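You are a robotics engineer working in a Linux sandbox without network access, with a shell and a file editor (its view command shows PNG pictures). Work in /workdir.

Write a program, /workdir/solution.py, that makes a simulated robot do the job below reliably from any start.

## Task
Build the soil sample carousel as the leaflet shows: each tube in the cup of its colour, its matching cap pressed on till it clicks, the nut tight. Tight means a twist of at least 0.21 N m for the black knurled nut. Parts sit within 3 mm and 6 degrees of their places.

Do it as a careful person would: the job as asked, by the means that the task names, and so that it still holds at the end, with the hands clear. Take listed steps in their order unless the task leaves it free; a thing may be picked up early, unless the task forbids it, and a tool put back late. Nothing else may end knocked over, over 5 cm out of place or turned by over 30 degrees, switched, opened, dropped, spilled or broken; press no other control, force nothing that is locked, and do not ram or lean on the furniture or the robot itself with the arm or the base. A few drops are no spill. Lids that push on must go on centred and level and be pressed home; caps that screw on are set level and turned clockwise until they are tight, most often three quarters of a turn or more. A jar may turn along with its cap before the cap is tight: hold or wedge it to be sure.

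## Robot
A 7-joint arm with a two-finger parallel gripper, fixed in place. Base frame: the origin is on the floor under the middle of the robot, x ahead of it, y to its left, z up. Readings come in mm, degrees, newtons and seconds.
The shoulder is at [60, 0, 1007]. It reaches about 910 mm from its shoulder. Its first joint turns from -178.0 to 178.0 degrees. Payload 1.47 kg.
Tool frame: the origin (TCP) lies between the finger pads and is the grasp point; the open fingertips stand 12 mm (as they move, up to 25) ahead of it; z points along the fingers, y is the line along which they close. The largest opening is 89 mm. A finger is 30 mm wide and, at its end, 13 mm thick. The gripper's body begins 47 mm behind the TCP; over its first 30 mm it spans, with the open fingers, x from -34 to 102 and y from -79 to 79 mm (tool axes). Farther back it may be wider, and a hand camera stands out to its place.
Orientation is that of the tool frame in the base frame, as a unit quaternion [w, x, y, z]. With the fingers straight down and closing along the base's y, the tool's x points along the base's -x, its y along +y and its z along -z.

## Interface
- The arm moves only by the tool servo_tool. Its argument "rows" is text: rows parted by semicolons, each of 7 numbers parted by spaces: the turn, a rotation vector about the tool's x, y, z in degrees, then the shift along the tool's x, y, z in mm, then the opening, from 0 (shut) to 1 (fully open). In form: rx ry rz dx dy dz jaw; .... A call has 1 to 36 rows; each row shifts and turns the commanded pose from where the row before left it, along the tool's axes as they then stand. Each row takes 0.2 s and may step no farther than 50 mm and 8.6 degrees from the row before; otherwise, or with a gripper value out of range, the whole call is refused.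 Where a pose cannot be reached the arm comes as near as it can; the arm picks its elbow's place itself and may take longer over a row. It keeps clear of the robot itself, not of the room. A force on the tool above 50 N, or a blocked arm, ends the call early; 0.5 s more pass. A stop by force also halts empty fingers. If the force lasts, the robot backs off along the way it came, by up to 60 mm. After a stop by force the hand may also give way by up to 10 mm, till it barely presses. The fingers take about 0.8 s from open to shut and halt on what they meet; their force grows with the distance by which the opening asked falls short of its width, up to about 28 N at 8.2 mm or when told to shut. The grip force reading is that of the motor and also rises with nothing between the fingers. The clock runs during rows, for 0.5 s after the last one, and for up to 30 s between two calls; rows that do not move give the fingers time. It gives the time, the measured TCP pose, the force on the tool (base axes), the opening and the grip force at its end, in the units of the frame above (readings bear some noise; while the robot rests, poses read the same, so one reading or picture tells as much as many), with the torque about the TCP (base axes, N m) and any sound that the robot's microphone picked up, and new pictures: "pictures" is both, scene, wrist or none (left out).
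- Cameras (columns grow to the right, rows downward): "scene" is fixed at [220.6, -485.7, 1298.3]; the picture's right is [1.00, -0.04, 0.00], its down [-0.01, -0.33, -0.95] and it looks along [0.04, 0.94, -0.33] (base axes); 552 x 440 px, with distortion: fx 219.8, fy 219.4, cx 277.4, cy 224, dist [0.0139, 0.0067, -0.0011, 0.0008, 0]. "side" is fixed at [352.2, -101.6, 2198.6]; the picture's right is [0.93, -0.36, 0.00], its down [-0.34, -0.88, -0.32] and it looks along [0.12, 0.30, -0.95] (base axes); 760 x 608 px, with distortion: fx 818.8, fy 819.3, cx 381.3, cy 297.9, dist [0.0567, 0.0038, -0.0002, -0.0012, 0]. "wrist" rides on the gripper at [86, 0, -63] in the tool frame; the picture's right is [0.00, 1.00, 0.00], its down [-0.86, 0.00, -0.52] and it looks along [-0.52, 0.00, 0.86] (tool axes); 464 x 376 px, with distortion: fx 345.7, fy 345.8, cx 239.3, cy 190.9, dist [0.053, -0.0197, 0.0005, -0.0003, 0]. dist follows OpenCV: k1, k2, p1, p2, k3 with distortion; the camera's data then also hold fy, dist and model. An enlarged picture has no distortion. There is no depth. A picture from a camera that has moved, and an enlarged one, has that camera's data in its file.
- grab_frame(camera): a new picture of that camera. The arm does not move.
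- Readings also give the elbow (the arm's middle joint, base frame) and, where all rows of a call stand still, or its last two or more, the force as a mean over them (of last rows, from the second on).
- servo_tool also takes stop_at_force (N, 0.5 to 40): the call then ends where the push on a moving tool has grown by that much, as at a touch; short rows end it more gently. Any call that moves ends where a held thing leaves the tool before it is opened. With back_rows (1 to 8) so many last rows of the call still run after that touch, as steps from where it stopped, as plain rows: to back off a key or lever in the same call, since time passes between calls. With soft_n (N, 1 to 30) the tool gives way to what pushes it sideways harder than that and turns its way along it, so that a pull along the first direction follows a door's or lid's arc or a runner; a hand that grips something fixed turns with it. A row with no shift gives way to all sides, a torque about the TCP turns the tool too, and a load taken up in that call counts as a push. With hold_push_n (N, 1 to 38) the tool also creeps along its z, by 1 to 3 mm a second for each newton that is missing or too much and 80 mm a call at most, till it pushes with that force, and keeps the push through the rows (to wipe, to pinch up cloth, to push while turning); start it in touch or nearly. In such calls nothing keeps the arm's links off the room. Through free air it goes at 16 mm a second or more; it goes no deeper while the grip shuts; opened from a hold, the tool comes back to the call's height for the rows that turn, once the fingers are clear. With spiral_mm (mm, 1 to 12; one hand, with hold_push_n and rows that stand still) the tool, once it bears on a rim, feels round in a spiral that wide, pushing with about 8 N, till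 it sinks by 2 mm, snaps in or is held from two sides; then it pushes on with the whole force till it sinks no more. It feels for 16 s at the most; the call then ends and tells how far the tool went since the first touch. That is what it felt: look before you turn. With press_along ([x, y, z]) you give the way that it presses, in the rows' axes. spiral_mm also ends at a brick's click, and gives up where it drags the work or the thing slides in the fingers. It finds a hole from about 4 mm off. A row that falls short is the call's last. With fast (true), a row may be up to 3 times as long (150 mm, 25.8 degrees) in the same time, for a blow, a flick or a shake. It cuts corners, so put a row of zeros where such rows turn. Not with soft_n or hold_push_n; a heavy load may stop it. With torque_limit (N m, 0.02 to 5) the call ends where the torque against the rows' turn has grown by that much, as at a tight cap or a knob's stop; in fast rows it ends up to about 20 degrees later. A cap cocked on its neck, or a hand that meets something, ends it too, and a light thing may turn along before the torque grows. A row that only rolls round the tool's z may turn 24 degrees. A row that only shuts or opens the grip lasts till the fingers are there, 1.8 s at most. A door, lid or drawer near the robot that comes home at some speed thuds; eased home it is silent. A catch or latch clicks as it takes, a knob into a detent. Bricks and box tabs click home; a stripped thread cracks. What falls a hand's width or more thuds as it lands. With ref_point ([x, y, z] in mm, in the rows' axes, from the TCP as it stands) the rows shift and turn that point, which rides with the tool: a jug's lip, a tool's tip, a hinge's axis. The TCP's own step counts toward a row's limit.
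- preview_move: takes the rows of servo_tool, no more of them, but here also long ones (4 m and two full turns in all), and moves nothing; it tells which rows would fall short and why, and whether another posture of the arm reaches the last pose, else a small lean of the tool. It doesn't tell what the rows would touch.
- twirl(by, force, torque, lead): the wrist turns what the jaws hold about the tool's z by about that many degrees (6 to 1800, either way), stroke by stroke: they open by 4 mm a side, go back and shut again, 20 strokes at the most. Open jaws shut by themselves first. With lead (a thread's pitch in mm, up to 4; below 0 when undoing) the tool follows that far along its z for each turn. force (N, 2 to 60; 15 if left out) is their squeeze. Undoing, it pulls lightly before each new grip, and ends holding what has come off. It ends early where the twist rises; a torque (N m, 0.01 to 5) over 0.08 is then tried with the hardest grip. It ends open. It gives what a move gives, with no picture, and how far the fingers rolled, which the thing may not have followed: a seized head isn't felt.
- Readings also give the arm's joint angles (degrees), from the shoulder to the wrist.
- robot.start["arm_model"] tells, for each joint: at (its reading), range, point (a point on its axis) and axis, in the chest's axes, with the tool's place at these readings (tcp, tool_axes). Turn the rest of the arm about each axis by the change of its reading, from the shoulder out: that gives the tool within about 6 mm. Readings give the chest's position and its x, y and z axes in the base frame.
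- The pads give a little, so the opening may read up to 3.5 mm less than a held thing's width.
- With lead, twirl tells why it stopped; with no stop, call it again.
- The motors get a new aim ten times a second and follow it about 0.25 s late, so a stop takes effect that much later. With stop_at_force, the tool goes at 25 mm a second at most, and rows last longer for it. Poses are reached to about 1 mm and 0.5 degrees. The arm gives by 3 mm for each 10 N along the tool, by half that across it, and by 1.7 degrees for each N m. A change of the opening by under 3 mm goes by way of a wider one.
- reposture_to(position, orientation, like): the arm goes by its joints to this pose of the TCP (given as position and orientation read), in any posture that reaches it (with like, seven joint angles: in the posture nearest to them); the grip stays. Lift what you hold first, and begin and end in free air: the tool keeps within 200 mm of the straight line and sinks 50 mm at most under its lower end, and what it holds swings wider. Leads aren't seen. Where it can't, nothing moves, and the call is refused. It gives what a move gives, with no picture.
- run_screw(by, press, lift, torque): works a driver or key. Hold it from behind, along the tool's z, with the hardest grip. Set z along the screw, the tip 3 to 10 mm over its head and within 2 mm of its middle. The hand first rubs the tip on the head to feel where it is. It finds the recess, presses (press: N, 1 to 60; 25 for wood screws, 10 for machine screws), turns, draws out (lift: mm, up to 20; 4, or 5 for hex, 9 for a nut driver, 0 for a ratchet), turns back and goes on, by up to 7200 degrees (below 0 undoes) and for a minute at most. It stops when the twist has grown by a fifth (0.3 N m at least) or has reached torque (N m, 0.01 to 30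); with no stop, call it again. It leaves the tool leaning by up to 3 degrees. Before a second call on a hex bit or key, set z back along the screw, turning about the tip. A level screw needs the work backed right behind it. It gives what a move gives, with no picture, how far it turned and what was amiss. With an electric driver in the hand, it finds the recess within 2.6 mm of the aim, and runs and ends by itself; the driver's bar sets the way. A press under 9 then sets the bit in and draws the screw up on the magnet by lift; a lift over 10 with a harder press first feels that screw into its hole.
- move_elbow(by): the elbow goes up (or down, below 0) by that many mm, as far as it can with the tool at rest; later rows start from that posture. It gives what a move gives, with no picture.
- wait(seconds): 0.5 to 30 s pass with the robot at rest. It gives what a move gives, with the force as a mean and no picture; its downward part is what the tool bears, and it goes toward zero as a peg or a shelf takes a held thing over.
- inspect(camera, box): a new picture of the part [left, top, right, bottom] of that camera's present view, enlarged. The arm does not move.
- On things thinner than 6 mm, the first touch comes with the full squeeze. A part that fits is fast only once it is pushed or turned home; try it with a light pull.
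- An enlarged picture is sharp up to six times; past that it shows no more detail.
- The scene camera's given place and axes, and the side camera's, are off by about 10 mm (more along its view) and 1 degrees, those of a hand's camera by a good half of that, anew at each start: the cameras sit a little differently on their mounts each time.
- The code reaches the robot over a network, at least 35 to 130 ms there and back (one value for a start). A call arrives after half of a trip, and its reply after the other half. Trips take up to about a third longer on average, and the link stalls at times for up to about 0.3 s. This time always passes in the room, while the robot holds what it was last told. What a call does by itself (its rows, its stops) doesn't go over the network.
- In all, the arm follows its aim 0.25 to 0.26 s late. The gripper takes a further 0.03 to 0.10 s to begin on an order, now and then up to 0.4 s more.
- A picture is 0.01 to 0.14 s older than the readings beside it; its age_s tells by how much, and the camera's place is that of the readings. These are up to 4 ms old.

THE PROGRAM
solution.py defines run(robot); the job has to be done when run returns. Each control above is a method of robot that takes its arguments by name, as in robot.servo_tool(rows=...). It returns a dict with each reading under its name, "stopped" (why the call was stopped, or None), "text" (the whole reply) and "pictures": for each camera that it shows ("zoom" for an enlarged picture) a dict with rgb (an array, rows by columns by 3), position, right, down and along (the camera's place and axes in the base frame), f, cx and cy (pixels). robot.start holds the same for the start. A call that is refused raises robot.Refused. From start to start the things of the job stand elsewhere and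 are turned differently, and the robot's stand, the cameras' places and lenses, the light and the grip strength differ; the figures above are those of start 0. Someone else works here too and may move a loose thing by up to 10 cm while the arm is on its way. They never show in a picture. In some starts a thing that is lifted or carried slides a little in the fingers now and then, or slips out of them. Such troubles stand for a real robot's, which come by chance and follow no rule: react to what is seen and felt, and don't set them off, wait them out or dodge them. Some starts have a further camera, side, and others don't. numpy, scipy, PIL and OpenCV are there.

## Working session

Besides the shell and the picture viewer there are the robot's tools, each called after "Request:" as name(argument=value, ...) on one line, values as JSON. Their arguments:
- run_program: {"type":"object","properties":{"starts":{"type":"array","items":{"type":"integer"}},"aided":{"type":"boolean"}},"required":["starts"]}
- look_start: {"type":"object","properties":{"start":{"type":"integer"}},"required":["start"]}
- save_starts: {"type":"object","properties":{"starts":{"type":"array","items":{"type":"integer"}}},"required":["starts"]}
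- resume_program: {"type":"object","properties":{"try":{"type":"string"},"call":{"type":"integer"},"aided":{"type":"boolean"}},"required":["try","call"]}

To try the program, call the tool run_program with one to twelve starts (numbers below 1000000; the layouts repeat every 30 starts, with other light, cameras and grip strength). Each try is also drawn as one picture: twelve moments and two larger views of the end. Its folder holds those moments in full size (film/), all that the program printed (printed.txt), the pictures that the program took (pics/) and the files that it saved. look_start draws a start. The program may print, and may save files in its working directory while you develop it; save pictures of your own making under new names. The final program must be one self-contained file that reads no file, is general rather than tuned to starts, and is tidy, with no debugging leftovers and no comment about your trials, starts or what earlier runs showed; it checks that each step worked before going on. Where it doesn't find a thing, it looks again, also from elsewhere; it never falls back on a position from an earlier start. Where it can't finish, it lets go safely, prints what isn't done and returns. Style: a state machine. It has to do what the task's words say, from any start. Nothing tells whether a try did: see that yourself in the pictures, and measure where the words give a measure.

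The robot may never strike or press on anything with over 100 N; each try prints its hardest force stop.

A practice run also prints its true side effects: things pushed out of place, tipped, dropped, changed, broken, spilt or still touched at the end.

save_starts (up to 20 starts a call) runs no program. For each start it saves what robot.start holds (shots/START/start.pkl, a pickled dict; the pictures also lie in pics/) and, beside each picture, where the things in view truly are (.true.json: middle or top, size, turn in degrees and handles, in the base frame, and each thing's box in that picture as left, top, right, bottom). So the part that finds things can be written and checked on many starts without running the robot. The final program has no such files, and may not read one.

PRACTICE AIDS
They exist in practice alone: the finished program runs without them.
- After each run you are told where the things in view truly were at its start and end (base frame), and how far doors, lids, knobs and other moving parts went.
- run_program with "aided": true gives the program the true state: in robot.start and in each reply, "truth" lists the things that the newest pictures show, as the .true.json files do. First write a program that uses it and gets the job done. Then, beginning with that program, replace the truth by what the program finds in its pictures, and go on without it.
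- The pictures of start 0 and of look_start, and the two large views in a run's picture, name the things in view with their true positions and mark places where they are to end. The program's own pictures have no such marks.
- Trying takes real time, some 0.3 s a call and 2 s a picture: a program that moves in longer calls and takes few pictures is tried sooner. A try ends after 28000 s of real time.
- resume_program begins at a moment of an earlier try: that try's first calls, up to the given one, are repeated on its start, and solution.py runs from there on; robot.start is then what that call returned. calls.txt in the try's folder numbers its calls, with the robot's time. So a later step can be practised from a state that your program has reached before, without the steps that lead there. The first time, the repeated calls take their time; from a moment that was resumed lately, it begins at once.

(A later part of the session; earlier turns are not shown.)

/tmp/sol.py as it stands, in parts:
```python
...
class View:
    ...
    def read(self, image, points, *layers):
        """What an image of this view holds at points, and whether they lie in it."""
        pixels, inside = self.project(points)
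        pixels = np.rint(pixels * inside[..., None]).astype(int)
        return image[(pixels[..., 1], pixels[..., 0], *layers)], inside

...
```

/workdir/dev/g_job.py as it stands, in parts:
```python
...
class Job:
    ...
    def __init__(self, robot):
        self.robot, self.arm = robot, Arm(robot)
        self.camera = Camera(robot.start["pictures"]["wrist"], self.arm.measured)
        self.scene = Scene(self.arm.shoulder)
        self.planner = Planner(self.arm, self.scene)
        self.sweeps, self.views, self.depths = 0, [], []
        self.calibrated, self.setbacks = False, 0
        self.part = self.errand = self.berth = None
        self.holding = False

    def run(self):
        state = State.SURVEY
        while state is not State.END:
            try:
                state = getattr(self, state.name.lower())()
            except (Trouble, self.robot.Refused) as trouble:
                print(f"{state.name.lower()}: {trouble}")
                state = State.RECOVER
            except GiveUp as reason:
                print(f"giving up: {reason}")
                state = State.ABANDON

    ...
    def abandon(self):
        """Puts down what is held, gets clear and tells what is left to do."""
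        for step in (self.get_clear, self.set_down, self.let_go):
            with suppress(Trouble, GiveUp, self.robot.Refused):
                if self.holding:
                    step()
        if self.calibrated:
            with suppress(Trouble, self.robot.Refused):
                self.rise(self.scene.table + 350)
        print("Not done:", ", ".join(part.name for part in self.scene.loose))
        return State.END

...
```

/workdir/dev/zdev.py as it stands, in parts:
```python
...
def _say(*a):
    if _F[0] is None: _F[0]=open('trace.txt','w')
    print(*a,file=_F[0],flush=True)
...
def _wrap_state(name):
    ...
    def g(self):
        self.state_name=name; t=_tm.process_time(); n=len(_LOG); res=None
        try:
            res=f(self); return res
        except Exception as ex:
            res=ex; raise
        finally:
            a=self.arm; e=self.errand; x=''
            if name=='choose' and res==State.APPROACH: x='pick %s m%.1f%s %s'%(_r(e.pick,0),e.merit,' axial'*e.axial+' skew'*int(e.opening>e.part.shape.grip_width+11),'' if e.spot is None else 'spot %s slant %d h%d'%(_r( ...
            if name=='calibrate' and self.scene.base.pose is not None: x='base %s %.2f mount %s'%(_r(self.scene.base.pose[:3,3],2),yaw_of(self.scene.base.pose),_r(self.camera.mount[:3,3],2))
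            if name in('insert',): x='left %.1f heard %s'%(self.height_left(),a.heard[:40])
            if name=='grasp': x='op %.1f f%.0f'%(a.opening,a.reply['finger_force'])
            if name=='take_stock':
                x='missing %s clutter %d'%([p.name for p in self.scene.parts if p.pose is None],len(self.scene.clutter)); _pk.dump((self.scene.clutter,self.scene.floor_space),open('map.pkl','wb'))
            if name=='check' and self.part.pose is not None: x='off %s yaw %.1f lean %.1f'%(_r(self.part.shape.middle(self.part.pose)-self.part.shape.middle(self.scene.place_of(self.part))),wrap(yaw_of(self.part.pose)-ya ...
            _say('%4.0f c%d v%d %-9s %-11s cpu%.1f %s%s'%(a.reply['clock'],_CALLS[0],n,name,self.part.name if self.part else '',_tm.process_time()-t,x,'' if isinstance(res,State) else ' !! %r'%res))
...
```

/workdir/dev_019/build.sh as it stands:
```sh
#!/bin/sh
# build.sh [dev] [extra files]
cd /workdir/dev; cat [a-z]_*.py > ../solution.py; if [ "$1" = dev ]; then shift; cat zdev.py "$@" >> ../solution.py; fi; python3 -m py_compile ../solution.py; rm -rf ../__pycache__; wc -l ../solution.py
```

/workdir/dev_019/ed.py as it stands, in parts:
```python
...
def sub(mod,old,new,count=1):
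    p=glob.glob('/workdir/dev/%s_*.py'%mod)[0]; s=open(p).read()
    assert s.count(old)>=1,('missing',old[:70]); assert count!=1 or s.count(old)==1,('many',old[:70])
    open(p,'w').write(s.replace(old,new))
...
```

```bash
cd /workdir && cat dev/f_plan.py
```

```text
# ---------------------------------------------------------------------------------------------
# Planning. A hold is the pose of a part in the tool frame.
# ---------------------------------------------------------------------------------------------

HAND_BOXES = np.array([[[-36, -56, -170], [36, 56, -47]],       # body
                       [[-10, -79, -90], [10, 79, -45]],        # knuckles
                       [[-58, -22, -115], [-34, 22, -78]],      # plug
                       [[68, -18, -100], [112, 18, -60]],       # camera
                       [[36, -15, -135], [90, 15, -90]],        # its stalk
                       [[-56, -56, -300], [56, 56, -150]]])     # wrist
PALM = 47.0
HOVER = 90.0
LIFT = 30.0
LANE = 30.0
GRIP_PLAY = 10.0
HEADINGS = np.arange(0.0, 360.0, 10.0)
TILTS = (0, -10, 10, -20, 20, -27, 27, -34, -42, -50, -58, -65)
ROOMY = 9.0


def hands_for(hold, origins, headings, slant=0.0):
    """The hand poses that put a held part's origin at a point, its axis at a slant to the vertical."""
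    hands = np.zeros((len(headings), 5))
    hands[:, 3], hands[:, 4] = headings, wrap(np.degrees(np.arctan2(-hold[0, 2], -hold[2, 2])) + slant)
    hands[:, :3] = origins - tool_axes(hands) @ hold[:3, 3]
    return hands


def best_hold(shape, angle, tilts):
    """The hold, at an angle between part and fingers, whose pads cover most of the grip zone.

    At each of the tilts the pads stay off what the part rests on. None if they cover too little.
    """
    tip, axes = fingertip(shape.grip_width), turn([0, 180.0 + angle, 0])
    axis, depths = axes[:, 2], np.linspace(0, shape.grip_depth, 16)
    zone = shape.height - depths if axis[2] <= 0 else shape.bodies[0, 4] + depths
    ends = np.mgrid[-14:14.1:2, 0:1, tip - 6:tip + 8:0.25].reshape(3, -1).T
    origins = ends - zone[-1] * axis
    lines = origins[:, None] + zone[:, None] * axis
    covered = np.minimum(15 - abs(lines[..., 0]), tip - lines[..., 2]).clip(0, 3).mean(1) * shape.grip_depth / 3
    for tilt in tilts:
        up = tool_axes([0, 0, 0, 0, tilt])[2]
        ground = origins @ up + (shape.hull @ axes.T @ up).min() + shape.flange
        covered[tip * up[2] - 15 * abs(up[0]) < ground + 2.2] = 0
    best = np.argmax(covered + 0.15 * ends[:, 2] - 0.1 * abs(lines[..., 0].mean(1)))
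    return frame(origins[best], axes) if covered[best] > 3 else None


def centred(hold):
    """A hold as it is once the fingers have shut: the part's axis lies midway between them."""
    axis = hold[:3, 2]
    pivot = hold[:3, 3] + axis * dot(axis, 18 * UP - hold[:3, 3])
    righting = Rotation.align_vectors([unit(axis * [1, 0, 1])], [axis])[0].as_matrix()
    return frame(pivot * [1, 0, 1] - righting @ pivot, righting) @ hold


def seen_hold(shape, hold, view):
    """Fits a part between the fingers. It may have slid or swung, but the more so, the better it must fit."""
    pose = view.tool @ hold
    axis, closing = pose[:3, 2], view.tool[:3, 1]
    axes = np.stack([np.cross(closing, axis), closing, axis], 1)

    def fit(start, doubt, slack=(1, 0.1, 1, 0, 0.5, 2), reaches=(1.5, 1, 0.7)):
        sighting = judge(shape, adjust(shape, start, [view], slack, axes=axes, reaches=reaches), [view])
        return sighting.edges + 0.2 * sighting.colour - doubt - 0.4 * norm(sighting.pose[:3, 2] - axis), sighting

    def best(fits):
        return max(fits, key=lambda pair: pair[0])[1]

    fits, swung = [fit(pose, 0, (1, 0.1, 0.3, 0, 0.5, 2))], []
    if fits[0][1].edges < 0.85:
        fits += [fit(frame(-way * UP) @ pose, 0.06) for way in range(-6, 21, 2)]
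        swung = np.array([view.tool @ frame((x, 0, z + 18), turn([0, angle, 0])) @ frame(-18 * UP) @ hold
                          for x, z, angle in product(range(-9, 10, 3), range(-6, 19, 2), range(-30, 31, 3))])
        swung = swung[np.argsort(-pooled(edge_support, shape, swung, [view], 25))[:5]]
    return best(fits + [fit(start, 0.12, (5, 0.3, 5, 0, 8, 8), (4, 2, 1, 0.7))
                        for start in (best(fits).pose, *swung)])


def uprights(shape, slant):
    """The slants nearer to standing that one trip can give; a squat part settles the last bit itself."""
    short = 8.0 * (shape.height < 2 * shape.radius and abs(slant) > 60)
    return [LYING + short, -LYING - short] if abs(slant) > 135 else [short * np.sign(slant)]


def alike(shape, slant):
    """The slant with which a part rests as it does now."""
    return [90.0 * round(slant / 90)]


def hovers(hands, axial):
    """Where the straight way to hand poses begins: above them, or back along the fingers."""
    back = -0.85 * tool_axes(hands)[..., 2] if axial else UP
    return np.concatenate([hands[..., :3] + HOVER * back, hands[..., 3:]], -1)


@dataclass
class Errand:
    """One trip with a part: to the carousel, or else to a spot on the table."""

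    part: Thing
    pick: np.ndarray
    axial: bool
    opening: float
    hold: np.ndarray
    merit: float
    slant: float                # of the part when it is set down
    fitting: bool
    spot: np.ndarray = None
    heading: float = 0.0

    @property
    def hover(self):
        return hovers(self.pick, self.axial)


class Planner:
    def __init__(self, arm, scene):
        self.arm, self.scene = arm, scene
        self.headroom = 22.0    # kept on the way across

    def clearance(self, hands, opening, points, part=None, hold=None):
        """For each hand pose, the least distance of hand, forearm and load from points and table."""
        boxes = np.vstack([HAND_BOXES, finger_boxes(opening)])
        middles, halves = boxes.mean(1), np.ptp(boxes, axis=1) / 2
        _, _, wrists, forearms = posture(hands, self.arm.shoulder)
        points = points[norm(points - hands[:, :3].mean(0)) < norm(np.ptp(hands[:, :3], axis=0)) + 520]
        gaps = []
        for hand, axes, wrist, forearm in zip(hands, tool_axes(hands), wrists, forearms):
            lows = hand[2] + middles @ axes[2] - halves @ abs(axes[2])
            high = points[points[:, 2] > lows.min() - 45]
            local = (high - hand[:3]) @ axes
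            local = local[(abs(local[:, 0]) < 160) & (abs(local[:, 1]) < 125)]
            local[:, 1] = abs(local[:, 1])
            near_hand = (abs(local[:, None] - middles) - halves).max(2).min(initial=45)
            links = wrist - np.outer((0, 80, 160), forearm)
            near_arm = norm(high[high[:, 2] > links[:, 2].min() - 105, None] - links).min(initial=105) - 60
            gaps.append(min(near_hand, near_arm, lows[:len(HAND_BOXES)].min() - self.scene.table))
            if part is not None:
                pose = frame(hand[:3], axes) @ hold
                gaps[-1] = min(gaps[-1], part.shape.distances(pose, points).min(initial=45),
                               part.shape.lowest(pose) - self.scene.table)
        return np.array(gaps)

    def fitness(self, hands, opening, points, axial=False):
        """How freely the hand comes to each pose from its hover; below zero it does not."""
        above = hovers(hands, axial)
        way = [hands + (above - hands) * share for share in (0, 0.3, 0.65, 1)] + [raised(above, 50)] * axial
        ease = self.arm.ease(np.array(way)).min(0)
        gaps = np.where(ease > 0, 15.0, -99.0)
        for poses in way:
            some = np.flatnonzero(gaps > 0)
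            if len(some):
                gaps[some] = np.minimum(gaps[some], self.clearance(poses[some], opening, points))
        return gaps * np.clip(0.8 + ease / 200, 0.8, 1) - 1.5

    def is_free(self, hand):
        """Whether a pose of the open hand is in easy reach, with room all round."""
        return self.arm.ease(hand) > 0 and self.clearance(hand[None], FULL_OPENING, self.scene.obstacles())[0] > 25

    def level_ways(self, start, goal):
        """The corners of ways across at one height, the lowest first; some hold the hand steeper."""
        def above(hand, z, inward):
            options = np.tile(raised(hand, z - hand[2]), (8, 1))
            options[:, :2] -= np.outer(inward + 25 * np.arange(8), unit((hand[:3] - self.arm.shoulder)[:2]))
            return options[np.argmax(np.minimum(self.arm.ease(options), 0))]

        for inward, rise, limit in product((0, 90), range(0, 390, 30), (90, 20, 0)):
            if limit == 90 or max(abs(start[4]), abs(goal[4])) > limit + 1:
                first, last = (above(hand, max(start[2], goal[2]) + rise, inward) for hand in (start, goal))
                steeper = (np.r_[hand[:4], np.clip(hand[4], -limit, limit)] for hand in (first, last))
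                yield [first, *(above(hand, hand[2], 0) for hand in steeper), last]

    def low_way(self, start, goal, clearance):
        """The corners of a way on which a load stays low, off the base and well inside the table's edges."""
        lanes = LANE * np.arange(-6, 7)
        hands = np.repeat(np.vstack([start, between(start, goal, 0.6 * LANE)])[:, None], len(lanes), 1)
        hands[..., :3] += np.outer(lanes, unit(np.cross(UP, goal[:3] - start[:3])))
        hands[..., 2] = self.scene.table + 40
        count = np.arange(len(hands))[:, None]
        lack = 1.0 * (abs(lanes) <= LANE * np.minimum(count, count[::-1]))
        while lack.max() > 0:
            lack[lack > 0] = self.headroom - 3 - clearance(hands[lack > 0])
            hands[..., 2] += np.maximum(lack, 8) * (lack > 0)
        hands[[0, -1], :, 2] = np.maximum(hands[[0, -1], :, 2], [[start[2]], [goal[2]]])
        highest = hands.copy()
        highest[..., 2] = maximum_filter(hands[..., 2], 3)
        risks = (hands[..., 2] - self.scene.table + np.maximum(130 - self.scene.room_at(hands[..., :2]), 0)
                 + 200 * self.scene.over_base(hands[..., :3])
                 - 1e3 * np.minimum(self.arm.ease(np.array([hands, highest])).min(0), 0))
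        changes = abs(lanes - lanes[:, None])
        lengths = np.where(changes > LANE, np.inf, np.hypot(changes, 10 + norm(goal[:2] - start[:2]) / len(hands)))
        totals, origins = np.where(lanes == 0, 0, np.inf), []
        for risk in risks[1:]:
            origins.append((totals[:, None] + lengths * risk).argmin(0))
            totals = (totals[:, None] + lengths * risk).min(0)
        chosen = [len(lanes) // 2]
        for origin in origins[::-1]:
            chosen.insert(0, origin[chosen[0]])
        way = hands[np.arange(len(hands)), chosen]
        way[:, 2] = maximum_filter(way[:, 2], 3)
        return way

    def route(self, goal, opening, part=None, hold=None):
        """A low and clear way to a hand pose, in three legs: up, across and down."""
        arm, points = self.arm, self.scene.obstacles(part)
        step, headroom = (22, self.headroom - 9) if part else (45, self.headroom)

        def unwound(hand):
            azimuth = bearing(hand[:3] - arm.shoulder)
            return np.r_[hand[:3], azimuth + (hand[3] - azimuth) % 360, hand[4]]

        def room(hands):
            return self.clearance(hands, opening, points, part, hold)

        start, goal, options = unwound(arm.hand), unwound(np.array(goal, float)), []
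        tightest, hardest = min(room(start[None])[0] - 1, -3), min(arm.ease(start) - 1, -4)
        for corners in chain([self.low_way(start, goal, room)] if part else [], self.level_ways(start, goal)):
            across = np.vstack([between(a, b, step) for a, b in zip(corners, corners[1:])])
            up, down = between(start, corners[0], 30), between(corners[-1], goal, 30)
            joints = posture(np.vstack([up, across, down]), arm.shoulder)[0]
            if (arm.ease(up).min() < hardest or arm.ease(np.vstack([across, down])).min() < -4
                    or abs(np.diff(joints, axis=0)).max() > 45):
                continue
            wide, narrow = room(across).min(), room(down).min()
            if min(wide - 5, narrow + 3, room(up).min() - tightest) >= 0:
                options.append((min(wide - headroom, narrow - 2), up, across, down))
                if options[-1][0] >= 0:
                    break
        if not options:
            raise Trouble("there is no clear way")
        return max(options, key=lambda option: option[0])[1:]

    def picks(self, part, pose, tilt, turns):
        """The ways to grip a part at a tilt, for each turn about the closing line that is to follow."""
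        if 12 < lean_of(pose) < 168:
            foot = bearing(-pose[:3, 2])
            sides = [([foot], lean_of(pose)), ([foot + 180], -lean_of(pose))]
        else:
            sides = [(HEADINGS, posture_of(pose))]
        for headings, slant in sides:
            for goal in turns(part.shape, slant):
                later = wrap(tilt - slant + goal)
                hold = best_hold(part.shape, tilt - slant, (tilt, later)) if -72 < later < 50 else None
                if hold is not None:
                    yield hands_for(hold, pose[:3, 3], headings, slant), goal

    def makeshifts(self, part, pose, hands):
        """Further ways to grip, for tight places: the hands, their play and whether they come axially."""
        options = [(hands, 0)]
        if part.kind == "tube" and 12 < lean_of(pose) < 168:
            pads, axis = hands[0, :3] + 15 * tool_axes(hands[0])[:, 2], pose[:3, 2]
            inward = axis * np.sign(dot(axis, part.shape.middle(pose) - pads))
            options = [(np.array([[*(pads + shift * inward + turn(UP * angle) @ (hands[0, :3] - pads)),
                                   hands[0, 3] + angle, hands[0, 4]] for shift in (0, 14, 27)
                                  for angle in np.unique([skew, -skew]) / norm(axis[:2])]), 0.7 * skew)
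                       for skew in (0, 15, 28)]
        return [(*option, axial) for axial in ((False, True) if abs(hands[0, 4]) > 25 else (False,))
                for option in options]

    def errands(self, part, pose, tilts, turns, points, direct=False):
        """The best errands for each tilt, as far as the pick goes; the best first."""
        found = []
        for plain, slant in chain(*(self.picks(part, pose, tilt, turns) for tilt in tilts)):
            for hands, play, axial in self.makeshifts(part, pose, plain) if turns is alike else [(plain, 0, False)]:
                opening = part.shape.grip_width + GRIP_PLAY + play
                merit = self.fitness(hands, opening, points, axial)
                holds = [centred(np.linalg.inv(tool_frame(hand)) @ pose) for hand in hands]
                if direct and part.shape.symmetry:
                    berths = np.vstack([self.berths(part, hold) for hold in holds])
                    merit[(self.arm.ease(raised(berths, part.entry)) < 3) | (self.arm.ease(berths) < 8)] = -99
                for failed in part.failed_grasps:
                    merit *= 1 - 0.4 * (norm(wrap(hands[:, 3:] - failed[3:])) < 25) * (merit > 0)
                best = merit.argmax()
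                found.append(Errand(part, hands[best], axial, opening, holds[best], merit[best], slant, direct))
        return sorted((errand for errand in found if errand.merit > 0), key=lambda errand: (
            0.04 * abs(errand.pick[4]) + 0.15 * errand.opening + 0.5 * errand.axial - min(errand.merit, ROOMY)))

    def direct(self, part, pose, points):
        """The grasp with which a standing part can go straight to its place: upright, if that reaches."""
        if lean_of(pose) > 12:
            return None
        for tilt in (0, -10, -20):
            hands = hands_for(best_hold(part.shape, tilt, [tilt]), self.scene.place_of(part)[:3, 3], HEADINGS)
            if (self.arm.ease(raised(hands, part.entry)) > 3).sum() > 8:
                break
        return next(iter(self.errands(part, pose, [tilt], uprights, points, direct=True)), None)

    def handy(self, part):
        """Whether a part can wait where it is: upright, and not to be hemmed in by the carousel."""
        if part.handy_at is not part.pose:
            if lean_of(part.pose) > 5 or self.scene.above_ground(part.shape, part.pose) > 3:
                return False
            if norm(part.pose[:2, 3] - self.scene.spindle) < 250:
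                errand = self.direct(part, part.pose, np.vstack([self.scene.clutter, self.scene.carousel(part)]))
                if errand is None or errand.merit < 4:
                    return False
        part.handy_at = part.pose
        return True

    def errand(self, part, shift):
        """What to do with a part next, if anything; with shift, it is to go to another spot."""
        points = self.scene.obstacles(part)
        if not shift and self.scene.over_place(part) and not part.on_spindle:
            points = self.scene.obstacles(part, self.scene.socket(part))
        direct = None if shift else self.direct(part, part.pose, points)
        if direct and (direct.merit > 3 or self.scene.over_place(part)):
            return direct
        for turns, least in ((uprights, 3), (alike, direct.merit + 1 if direct else 0)):
            for errand in self.errands(part, part.pose, TILTS, turns, points)[:6]:
                if errand.merit > least and self.find_spot(errand):
                    return errand
        return direct

    def room_for(self, part):
        """An errand that moves away a neighbour which keeps a part from being taken."""
        scene = self.scene
        neighbours = [other for other in scene.loose if other is not part and other.pose is not None]
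        for turns in (uprights, alike):
            for errand in self.errands(part, part.pose, TILTS, turns, scene.obstacles(*scene.loose))[:3]:
                for other in neighbours:
                    hull = apply(other.pose, other.shape.hull)
                    if self.fitness(errand.pick[None], errand.opening, hull, errand.axial)[0] < 1:
                        other.shunned.append((part.pose[:2, 3], 130 + other.shape.radius))
                        shift = self.errand(other, shift=True)
                        if shift:
                            return shift
        return None

    def next_errand(self):
        """First stands up and clears away what needs it; then takes the parts in their order."""
        first, *later = self.scene.loose
        awkward = sorted((part for part in later if part.pose is not None and not self.handy(part)),
                         key=lambda part: (part.failures, -part.shape.middle(part.pose)[2]))
        options = chain((self.errand(part, shift=True) for part in awkward), map(self.room_for, awkward))
        return next(filter(None, options), None) or self.errand(first, shift=False) or self.room_for(first)

    def setting_down(self, errand, spot, headings):
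        """The hand poses that set the part of an errand down about a spot."""
        shape, slant = errand.part.shape, np.radians(errand.slant)
        axes = UP * np.cos(slant) - towards(np.array(headings, float)) * np.sin(slant)
        origins = np.r_[spot, 0] - axes * shape.height / 2
        origins[:, 2] = self.scene.table - (shape.hull @ [np.sin(slant), 0, np.cos(slant)]).min()
        return hands_for(errand.hold, origins, headings, errand.slant)

    def grounded(self, hand, part, hold):
        """A hand pose raised or lowered till the hand or its load touches the table."""
        corners = [corner for box in (*HAND_BOXES, *finger_boxes(0)[1:]) for corner in product(*box.T)]
        tip = fingertip(part.shape.grip_width)
        points = np.vstack([corners, [[-15, 0, tip], [15, 0, tip]], apply(hold, part.shape.hull)])
        return raised(hand, self.scene.table - apply(tool_frame(hand), points)[:, 2].min())

    def find_spot(self, errand):
        """Gives an errand a free spot on the table from which the part is easy to take again."""
        part, scene = errand.part, self.scene
        extent = max(part.shape.radius, part.shape.height / 2 * (45 < abs(errand.slant) < 135))
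        points = np.vstack([scene.obstacles(part), scene.carousel()])
        spots, room = scene.floor_space[:, :2], scene.floor_space[:, 2] - extent
        gap = cKDTree(points[:, :2]).query(spots)[0] - extent
        reach = norm(spots - scene.shoulder[:2])
        merit = (np.minimum(gap, 50) + 0.35 * np.minimum(room, 110) - 0.08 * norm(spots - errand.pick[:2])
                 - 0.3 * np.maximum(reach - 620, 0) - 0.3 * np.maximum(400 - reach, 0))
        merit[(gap < 8) | (room < 5) | (reach > 700) | (norm(spots - scene.spindle) < 140)] = -np.inf
        for spot, radius in part.shunned:
            merit[norm(spots - spot) < radius] = -np.inf
        options = []
        while len(options) < 10 and np.isfinite(merit.max(initial=-np.inf)):
            spot = spots[merit.argmax()]
            merit[norm(spots - spot) < 50] = -np.inf
            hands = self.setting_down(errand, spot, HEADINGS)
            fitness = self.fitness(hands, part.shape.grip_width + GRIP_PLAY, scene.obstacles(part))
            best, further = fitness.argmax(), ROOMY
            pose = levelled(tool_frame(hands[best]) @ errand.hold)
            if posture_of(pose) == STANDING and fitness[best] > 0:
                again = self.direct(part, pose, points)
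                further = again.merit - 3 if again else -99
            elif fitness[best] > 0:
                again = self.errands(part, pose, TILTS, uprights, points)
                further = max((option.merit for option in again), default=0.1)
            options.append((min(fitness[best], further), spot, hands[best, 3]))
            if options[-1][0] >= ROOMY - 1:
                break
        fitness, errand.spot, errand.heading = max(options, key=lambda option: option[0], default=(0, None, 0))
        return fitness > 0

    def berths(self, part, hold, place=None):
        """The hand poses that put a held part in its place on the carousel."""
        place = self.scene.place_of(part) if place is None else place
        headings = HEADINGS
        if part.shape.symmetry:
            headings = [yaw_of(place) - yaw_of(tool_frame(hands_for(hold, 0, [0])[0]) @ hold)]
        return hands_for(hold, place[:3, 3], headings)

    def berth(self, part, hold):
        """The best of the berths: in reach, clear of the rest, and with the place in the camera's sight."""
        hands = self.berths(part, hold)
        if len(hands) == 1:
            return hands[0]
        ease = self.arm.ease(raised(hands, part.entry))
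        merit = np.minimum(ease, 40) - 200 * (ease < 0) - 0.03 * abs(wrap(hands[:, 3] - self.arm.hand[3]))
        if not part.on_spindle:
            outward = bearing(self.scene.place_of(part)[:2, 3] - self.scene.spindle)
            merit -= 30 * (abs(wrap(hands[:, 3] - outward)) < 35)
            points = self.scene.obstacles(part, self.scene.socket(part))
            merit += 5 * np.minimum(12, self.clearance(hands, part.shape.grip_width + GRIP_PLAY, points))
        return hands[merit.argmax()]

    def vantages(self, camera, point, distance, count):
        """Hand poses in free air from which the camera looks at a point from different sides."""
        hands = np.array([camera.hand_facing(point, distance * farther, heading, tilt) for farther in (1, 1.3)
                          for tilt in (0, -15, -55) for heading in HEADINGS[::2]])
        hands = hands[self.arm.ease(hands) > 8]
        hands = hands[self.clearance(hands, FULL_OPENING, self.scene.obstacles()) > 30] if len(hands) else hands
        looks = tool_axes(hands) @ camera.mount[:3, 2]
        merit = -0.002 * norm(hands[:, :3] - point) - 0.001 * abs(wrap(hands[:, 3] - self.arm.hand[3]))
        merit -= 0.4 * behind(hands[:, :3] + tool_axes(hands) @ camera.mount[:3, 3], point + 20 * UP,
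                              [(self.scene.base.shape, self.scene.base.pose)])
        chosen = []
        while len(chosen) < min(count, len(hands)):
            chosen.append(merit.argmax())
            merit -= np.maximum(0.6 - norm(looks - looks[chosen[-1]]), 0) * 2
        return hands[chosen]
```

```bash
cd /workdir/dev && cat ed.py && python3 - <<'E'
from ed import *
sub('g', '''        self.holding = False

    def run(self):''', '''        self.holding = False
        self.mishaps = (Trouble, robot.Refused, ValueError, IndexError)     # the last two: a fit to nothing

    def run(self):''')
sub('g', "except (Trouble, self.robot.Refused) as trouble:", "except self.mishaps as trouble:")
sub('g', "with suppress(Trouble, GiveUp, self.robot.Refused):", "with suppress(GiveUp, *self.mishaps):")
sub('g', "with suppress(Trouble, self.robot.Refused):", "with suppress(*self.mishaps):")
E
python3 - <<'E'
import re
s=open('/workdir/dev/zdev.py').read()
s=s.replace("""            res=ex; raise""","""            res=ex
            if isinstance(ex,(ValueError,IndexError)): _say('       NUMERIC',_tb.format_exc())
            raise""")
open('/workdir/dev/zdev.py','w').write(s)
E
cat an.sh tstock.py; sh build.sh dev; ls ../runs | tail -30; df -h /workdir | tail -1
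```

```text
import re,glob
def sub(mod,old,new,count=1):
    p=glob.glob('/workdir/dev/%s_*.py'%mod)[0]; s=open(p).read()
    assert s.count(old)>=1,('missing',old[:70]); assert count!=1 or s.count(old)==1,('many',old[:70])
    open(p,'w').write(s.replace(old,new))
def redef(mod,name,new):
    """replace a def/class (with decorators) by name; name may be Class.method"""
    import ast
    p=glob.glob('/workdir/dev/%s_*.py'%mod)[0]; s=open(p).read(); L=s.split('\n'); node=ast.parse(s)
    for n in name.split('.'): node=next(x for x in node.body if getattr(x,'name',None)==n)
    a=min([node.lineno]+[d.lineno for d in node.decorator_list])-1; b=node.end_lineno
    if not new.strip():
        while a>0 and not L[a-1].strip(): a-=1
    L[a:b]=new.strip('\n').split('\n') if new.strip() else []
    open(p,'w').write('\n'.join(L))
#!/bin/sh
# an.sh RUNPREFIX [context]: anomalies of the traces
for d in $(ls -d /workdir/runs/$1* | sort -V); do echo "== $(basename $d) $(tail -1 $d/trace.txt)"; grep -E -B${2:-0} '!!|FIND|REVIEW|INJECT|SWING|STOP|HEARD|Traceback|missing \[.[a-z]' $d/trace.txt | grep -v -e 'STOP twirl the twist' -e '^--' | sed -e 's/  */ /g' -e 's/ cpu[0-9.]*//' -e 's/stopped in row [0-9]*: //' | cut -c1-${3:-150}; done
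"""offline take_stock + plan on logged surveys"""
from off import *
import multiprocessing as mp
class FakeArm(Arm):
    def __init__(s): s.shoulder=np.array([60,0,1007.]); s.aim=tool_frame(np.array([400,300,1100,220,0.]))
def stock(name):
    R=Run(name); n=R.where('calibrate')[0]; V=[R.view(i) for i in range(n)]; T=R.truth0(); sc=R.scene(None); t0=time.time()
    for p in sc.parts: p.pose=None; p.fitted=False
    cloud=np.vstack([apply(a.pose,depth_points(a,b)) for a,b in zip(V[::2],V[1::2])]); out=[]
    for p in sorted(sc.loose,key=lambda p:(p.kind=='tube',-p.shape.radius)):
        sc.find(p,V); t=T.get(p.name)
        if p.pose is None: out.append(p.name+' NONE')
        elif t and (norm(centre(p,p.pose)-t['centre'])>(6 if p.name=='star' else 2.5) or (abs(lean_of(p.pose)-t['tilt'])>4 and p.name!='collar') or (p.shape.symmetry and abs(wrap(yaw_of(p.pose)-t['yaw']))>4)): out.append('%s err%s lean%.0f/%s'%(p.name,rr(centre(p,p.pose)-t['centre']),lean_of(p.pose),t['tilt']))
    sc.map_clutter(cloud,V); sc.map_table(V); pickle.dump(sc,open('/tmp/sc_%s.pkl'%name,'wb')); print(name,'%.0fs'%(time.time()-t0),'clutter',len(sc.clutter),out,flush=True)
def plan(name):
    sc=pickle.load(open('/tmp/sc_%s.pkl'%name,'rb')); pl=Planner(FakeArm(),sc); out=[]; t0=time.time()
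    im=np.zeros((400,400,3),np.uint8); px=lambda p:(int(200-(p[1]-sc.spindle[1])/3),int(200-(p[0]-sc.spindle[0])/3))
    for p in sc.floor_space: cv2.circle(im,px(p),2,(90,90,90),-1)
    for p in sc.clutter[np.argsort(sc.clutter[:,2])]: h=min(255,int((p[2]-740)*1.5)); cv2.circle(im,px(p),1,(h,60,255-h),-1)
    for p in sc.obstacles()[len(sc.clutter):]: cv2.circle(im,px(p),0,(255,255,255),-1)
    for _ in range(40):
        if not sc.loose: break
        e=pl.next_errand()
        if e is None: out.append('STUCK '+sc.loose[0].name); break
        if e.fitting: e.part.fitted=True; e.part.pose=sc.place_of(e.part); out+=['(%s m%.0f)'%(e.part.name,e.merit)] if e.merit<5 else []
        else:
            cv2.arrowedLine(im,px(e.pick),px(e.spot),(0,255,0),1); out.append('%s t%d m%.0f'%(e.part.name,e.pick[4],e.merit))
            e.part.pose=levelled(tool_frame(pl.setting_down(e,e.spot,[e.heading])[0])@e.hold)
    print(name,'%.0fs'%(time.time()-t0),', '.join(out),flush=True); return im
if __name__=='__main__':
    names=sys.argv[2:]
    with mp.Pool(2) as p:
        if 's' in sys.argv[1]: p.map(stock,names,1)
        if 'p' in sys.argv[1]: sheet(p.map(plan,names,1),4,size=(400,400),labels=names)
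2330 ../solution.py
019_start70
019_start71
019_start72
019_start73
019_start76
019_start79
020_start102
020_start103
020_start62
020_start63
020_start65
020_start69
020_start74
020_start75
020_start77
020_start78
020_start96
020_start98
021_start120
021_start121
021_start122
021_start123
021_start124
021_start125
021_start126
021_start127
021_start128
021_start129
021_start131
021_start133
/dev/vda        252G  4.6G   77G   6% /
```

```bash
cd /workdir/dev && export OMP_NUM_THREADS=1 OPENBLAS_NUM_THREADS=1 && time python3 tstock.py s $(cd ../runs; ls -d 021_* 020_start6* 019_start7[69])
```

```text
019_start76 71s clutter 3769 []
019_start79 76s clutter 2474 []
020_start62 154s clutter 3039 []
020_start63 225s clutter 3128 []
020_start69 112s clutter 3267 []
021_start120 71s clutter 2771 []
021_start121 77s clutter 3534 []
Still running in the background as job /tmp/bash_jobs.1000/2438773bb81e (pid 4609).
```

```bash
cat /tmp/bash_jobs.1000/2438773bb81e/stdout; top -bn1 | head -15; grep take_stock /workdir/runs/021_*/trace.txt | cut -c1-150
```

```text
019_start76 71s clutter 3769 []
019_start79 76s clutter 2474 []
020_start62 154s clutter 3039 []
020_start63 225s clutter 3128 []
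020_start69 112s clutter 3267 []
021_start120 71s clutter 2771 []
021_start121 77s clutter 3534 []
020_start65 383s clutter 2746 ['red tube err[-1.4, 0.6, -2.1] lean2/0']
021_start123 195s clutter 2904 []
021_start122 298s clutter 3400 []
021_start124 85s clutter 2807 []
021_start126 80s clutter 3180 []
021_start125 173s clutter 2806 []
021_start127 78s clutter 2953 []
top - 21:12:15 up  4:36,  0 users,  load average: 2.18, 2.19, 1.82
Tasks: 78 total, 3 running, 75 sleep, 0 d-sleep, 0 stopped, 0 zombie
%Cpu(s): 95.5 us,  2.3 sy,  0.0 ni,  0.0 id,  0.0 wa,  0.0 hi,  0.0 si,  2.3 st 
MiB Mem :   3987.3 total,   2864.6 free,    923.4 used,    430.2 buff/cache     
MiB Swap:      0.0 total,      0.0 free,      0.0 used.   3063.8 avail Mem 

  PID USER      PR  NI    VIRT    RES    SHR S  %CPU  %MEM     TIME+ COMMAND
 4613 agent     20   0  697092 323436  28520 R  91.3   7.9  17:48.12 python3.13
 4614 agent     20   0  706648 333224  28572 R  91.3   8.2  17:48.22 python3.13
 1147 root      20   0   19464  13272   5072 S   4.8   0.3   2:55.02 python3.13
    1 root      10 -10   68596  13852   9936 S   0.0   0.3   1:58.83 process_a+
    2 root      20   0       0      0      0 S   0.0   0.0   0:00.00 kthreadd
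    3 root      20   0       0      0      0 S   0.0   0.0   0:00.00 pool_work+
    4 root       0 -20       0      0      0 I   0.0   0.0   0:00.00 kworker/R+
    5 root       0 -20       0      0      0 I   0.0   0.0   0:00.00 kworker/R+
/workdir/runs/021_start120/trace.txt: 157 c141 v40 take_stock             cpu71.7 missing [] clutter 2869
/workdir/runs/021_start121/trace.txt: 158 c141 v40 take_stock             cpu72.4 missing [] clutter 4042
/workdir/runs/021_start122/trace.txt: 152 c141 v40 take_stock             cpu275.6 missing [] clutter 3373
/workdir/runs/021_start123/trace.txt: 151 c141 v40 take_stock             cpu193.2 missing [] clutter 3218
/workdir/runs/021_start124/trace.txt: 150 c141 v40 take_stock             cpu76.6 missing [] clutter 3217
/workdir/runs/021_start125/trace.txt: 156 c141 v40 take_stock             cpu168.3 missing [] clutter 2936
/workdir/runs/021_start125/trace.txt:1281 c842 v133 take_stock nut         cpu47.2 missing [] clutter 1584
/workdir/runs/021_start125/trace.txt:1482 c973 v170 take_stock nut         cpu93.6 missing [] clutter 3320
/workdir/runs/021_start125/trace.txt:1615 c1071 v200 take_stock green tube  cpu71.6 missing [] clutter 1813
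/workdir/runs/021_start125/trace.txt:1833 c1207 v238 take_stock nut         cpu97.8 missing [] clutter 3206
/workdir/runs/021_start125/trace.txt:2024 c1336 v273 take_stock nut         cpu44.0 missing ['green tube'] clutter 1827
/workdir/runs/021_start126/trace.txt: 155 c141 v40 take_stock             cpu78.1 missing [] clutter 3599
/workdir/runs/021_start127/trace.txt: 148 c141 v40 take_stock             cpu77.1 missing [] clutter 3526
/workdir/runs/021_start128/trace.txt: 155 c140 v40 take_stock             cpu76.4 missing [] clutter 3904
/workdir/runs/021_start129/trace.txt: 153 c141 v40 take_stock             cpu319.7 missing [] clutter 3079
/workdir/runs/021_start131/trace.txt: 148 c139 v40 take_stock             cpu83.7 missing [] clutter 3523
/workdir/runs/021_start133/trace.txt: 154 c138 v40 take_stock             cpu79.8 missing [] clutter 4459
```

```bash
cat /tmp/bash_jobs.1000/2438773bb81e/stdout | tail -3; kill -- -$(cat /tmp/bash_jobs.1000/2438773bb81e/pid)
```

```text
021_start126 80s clutter 3180 []
021_start125 173s clutter 2806 []
021_start127 78s clutter 2953 []
```

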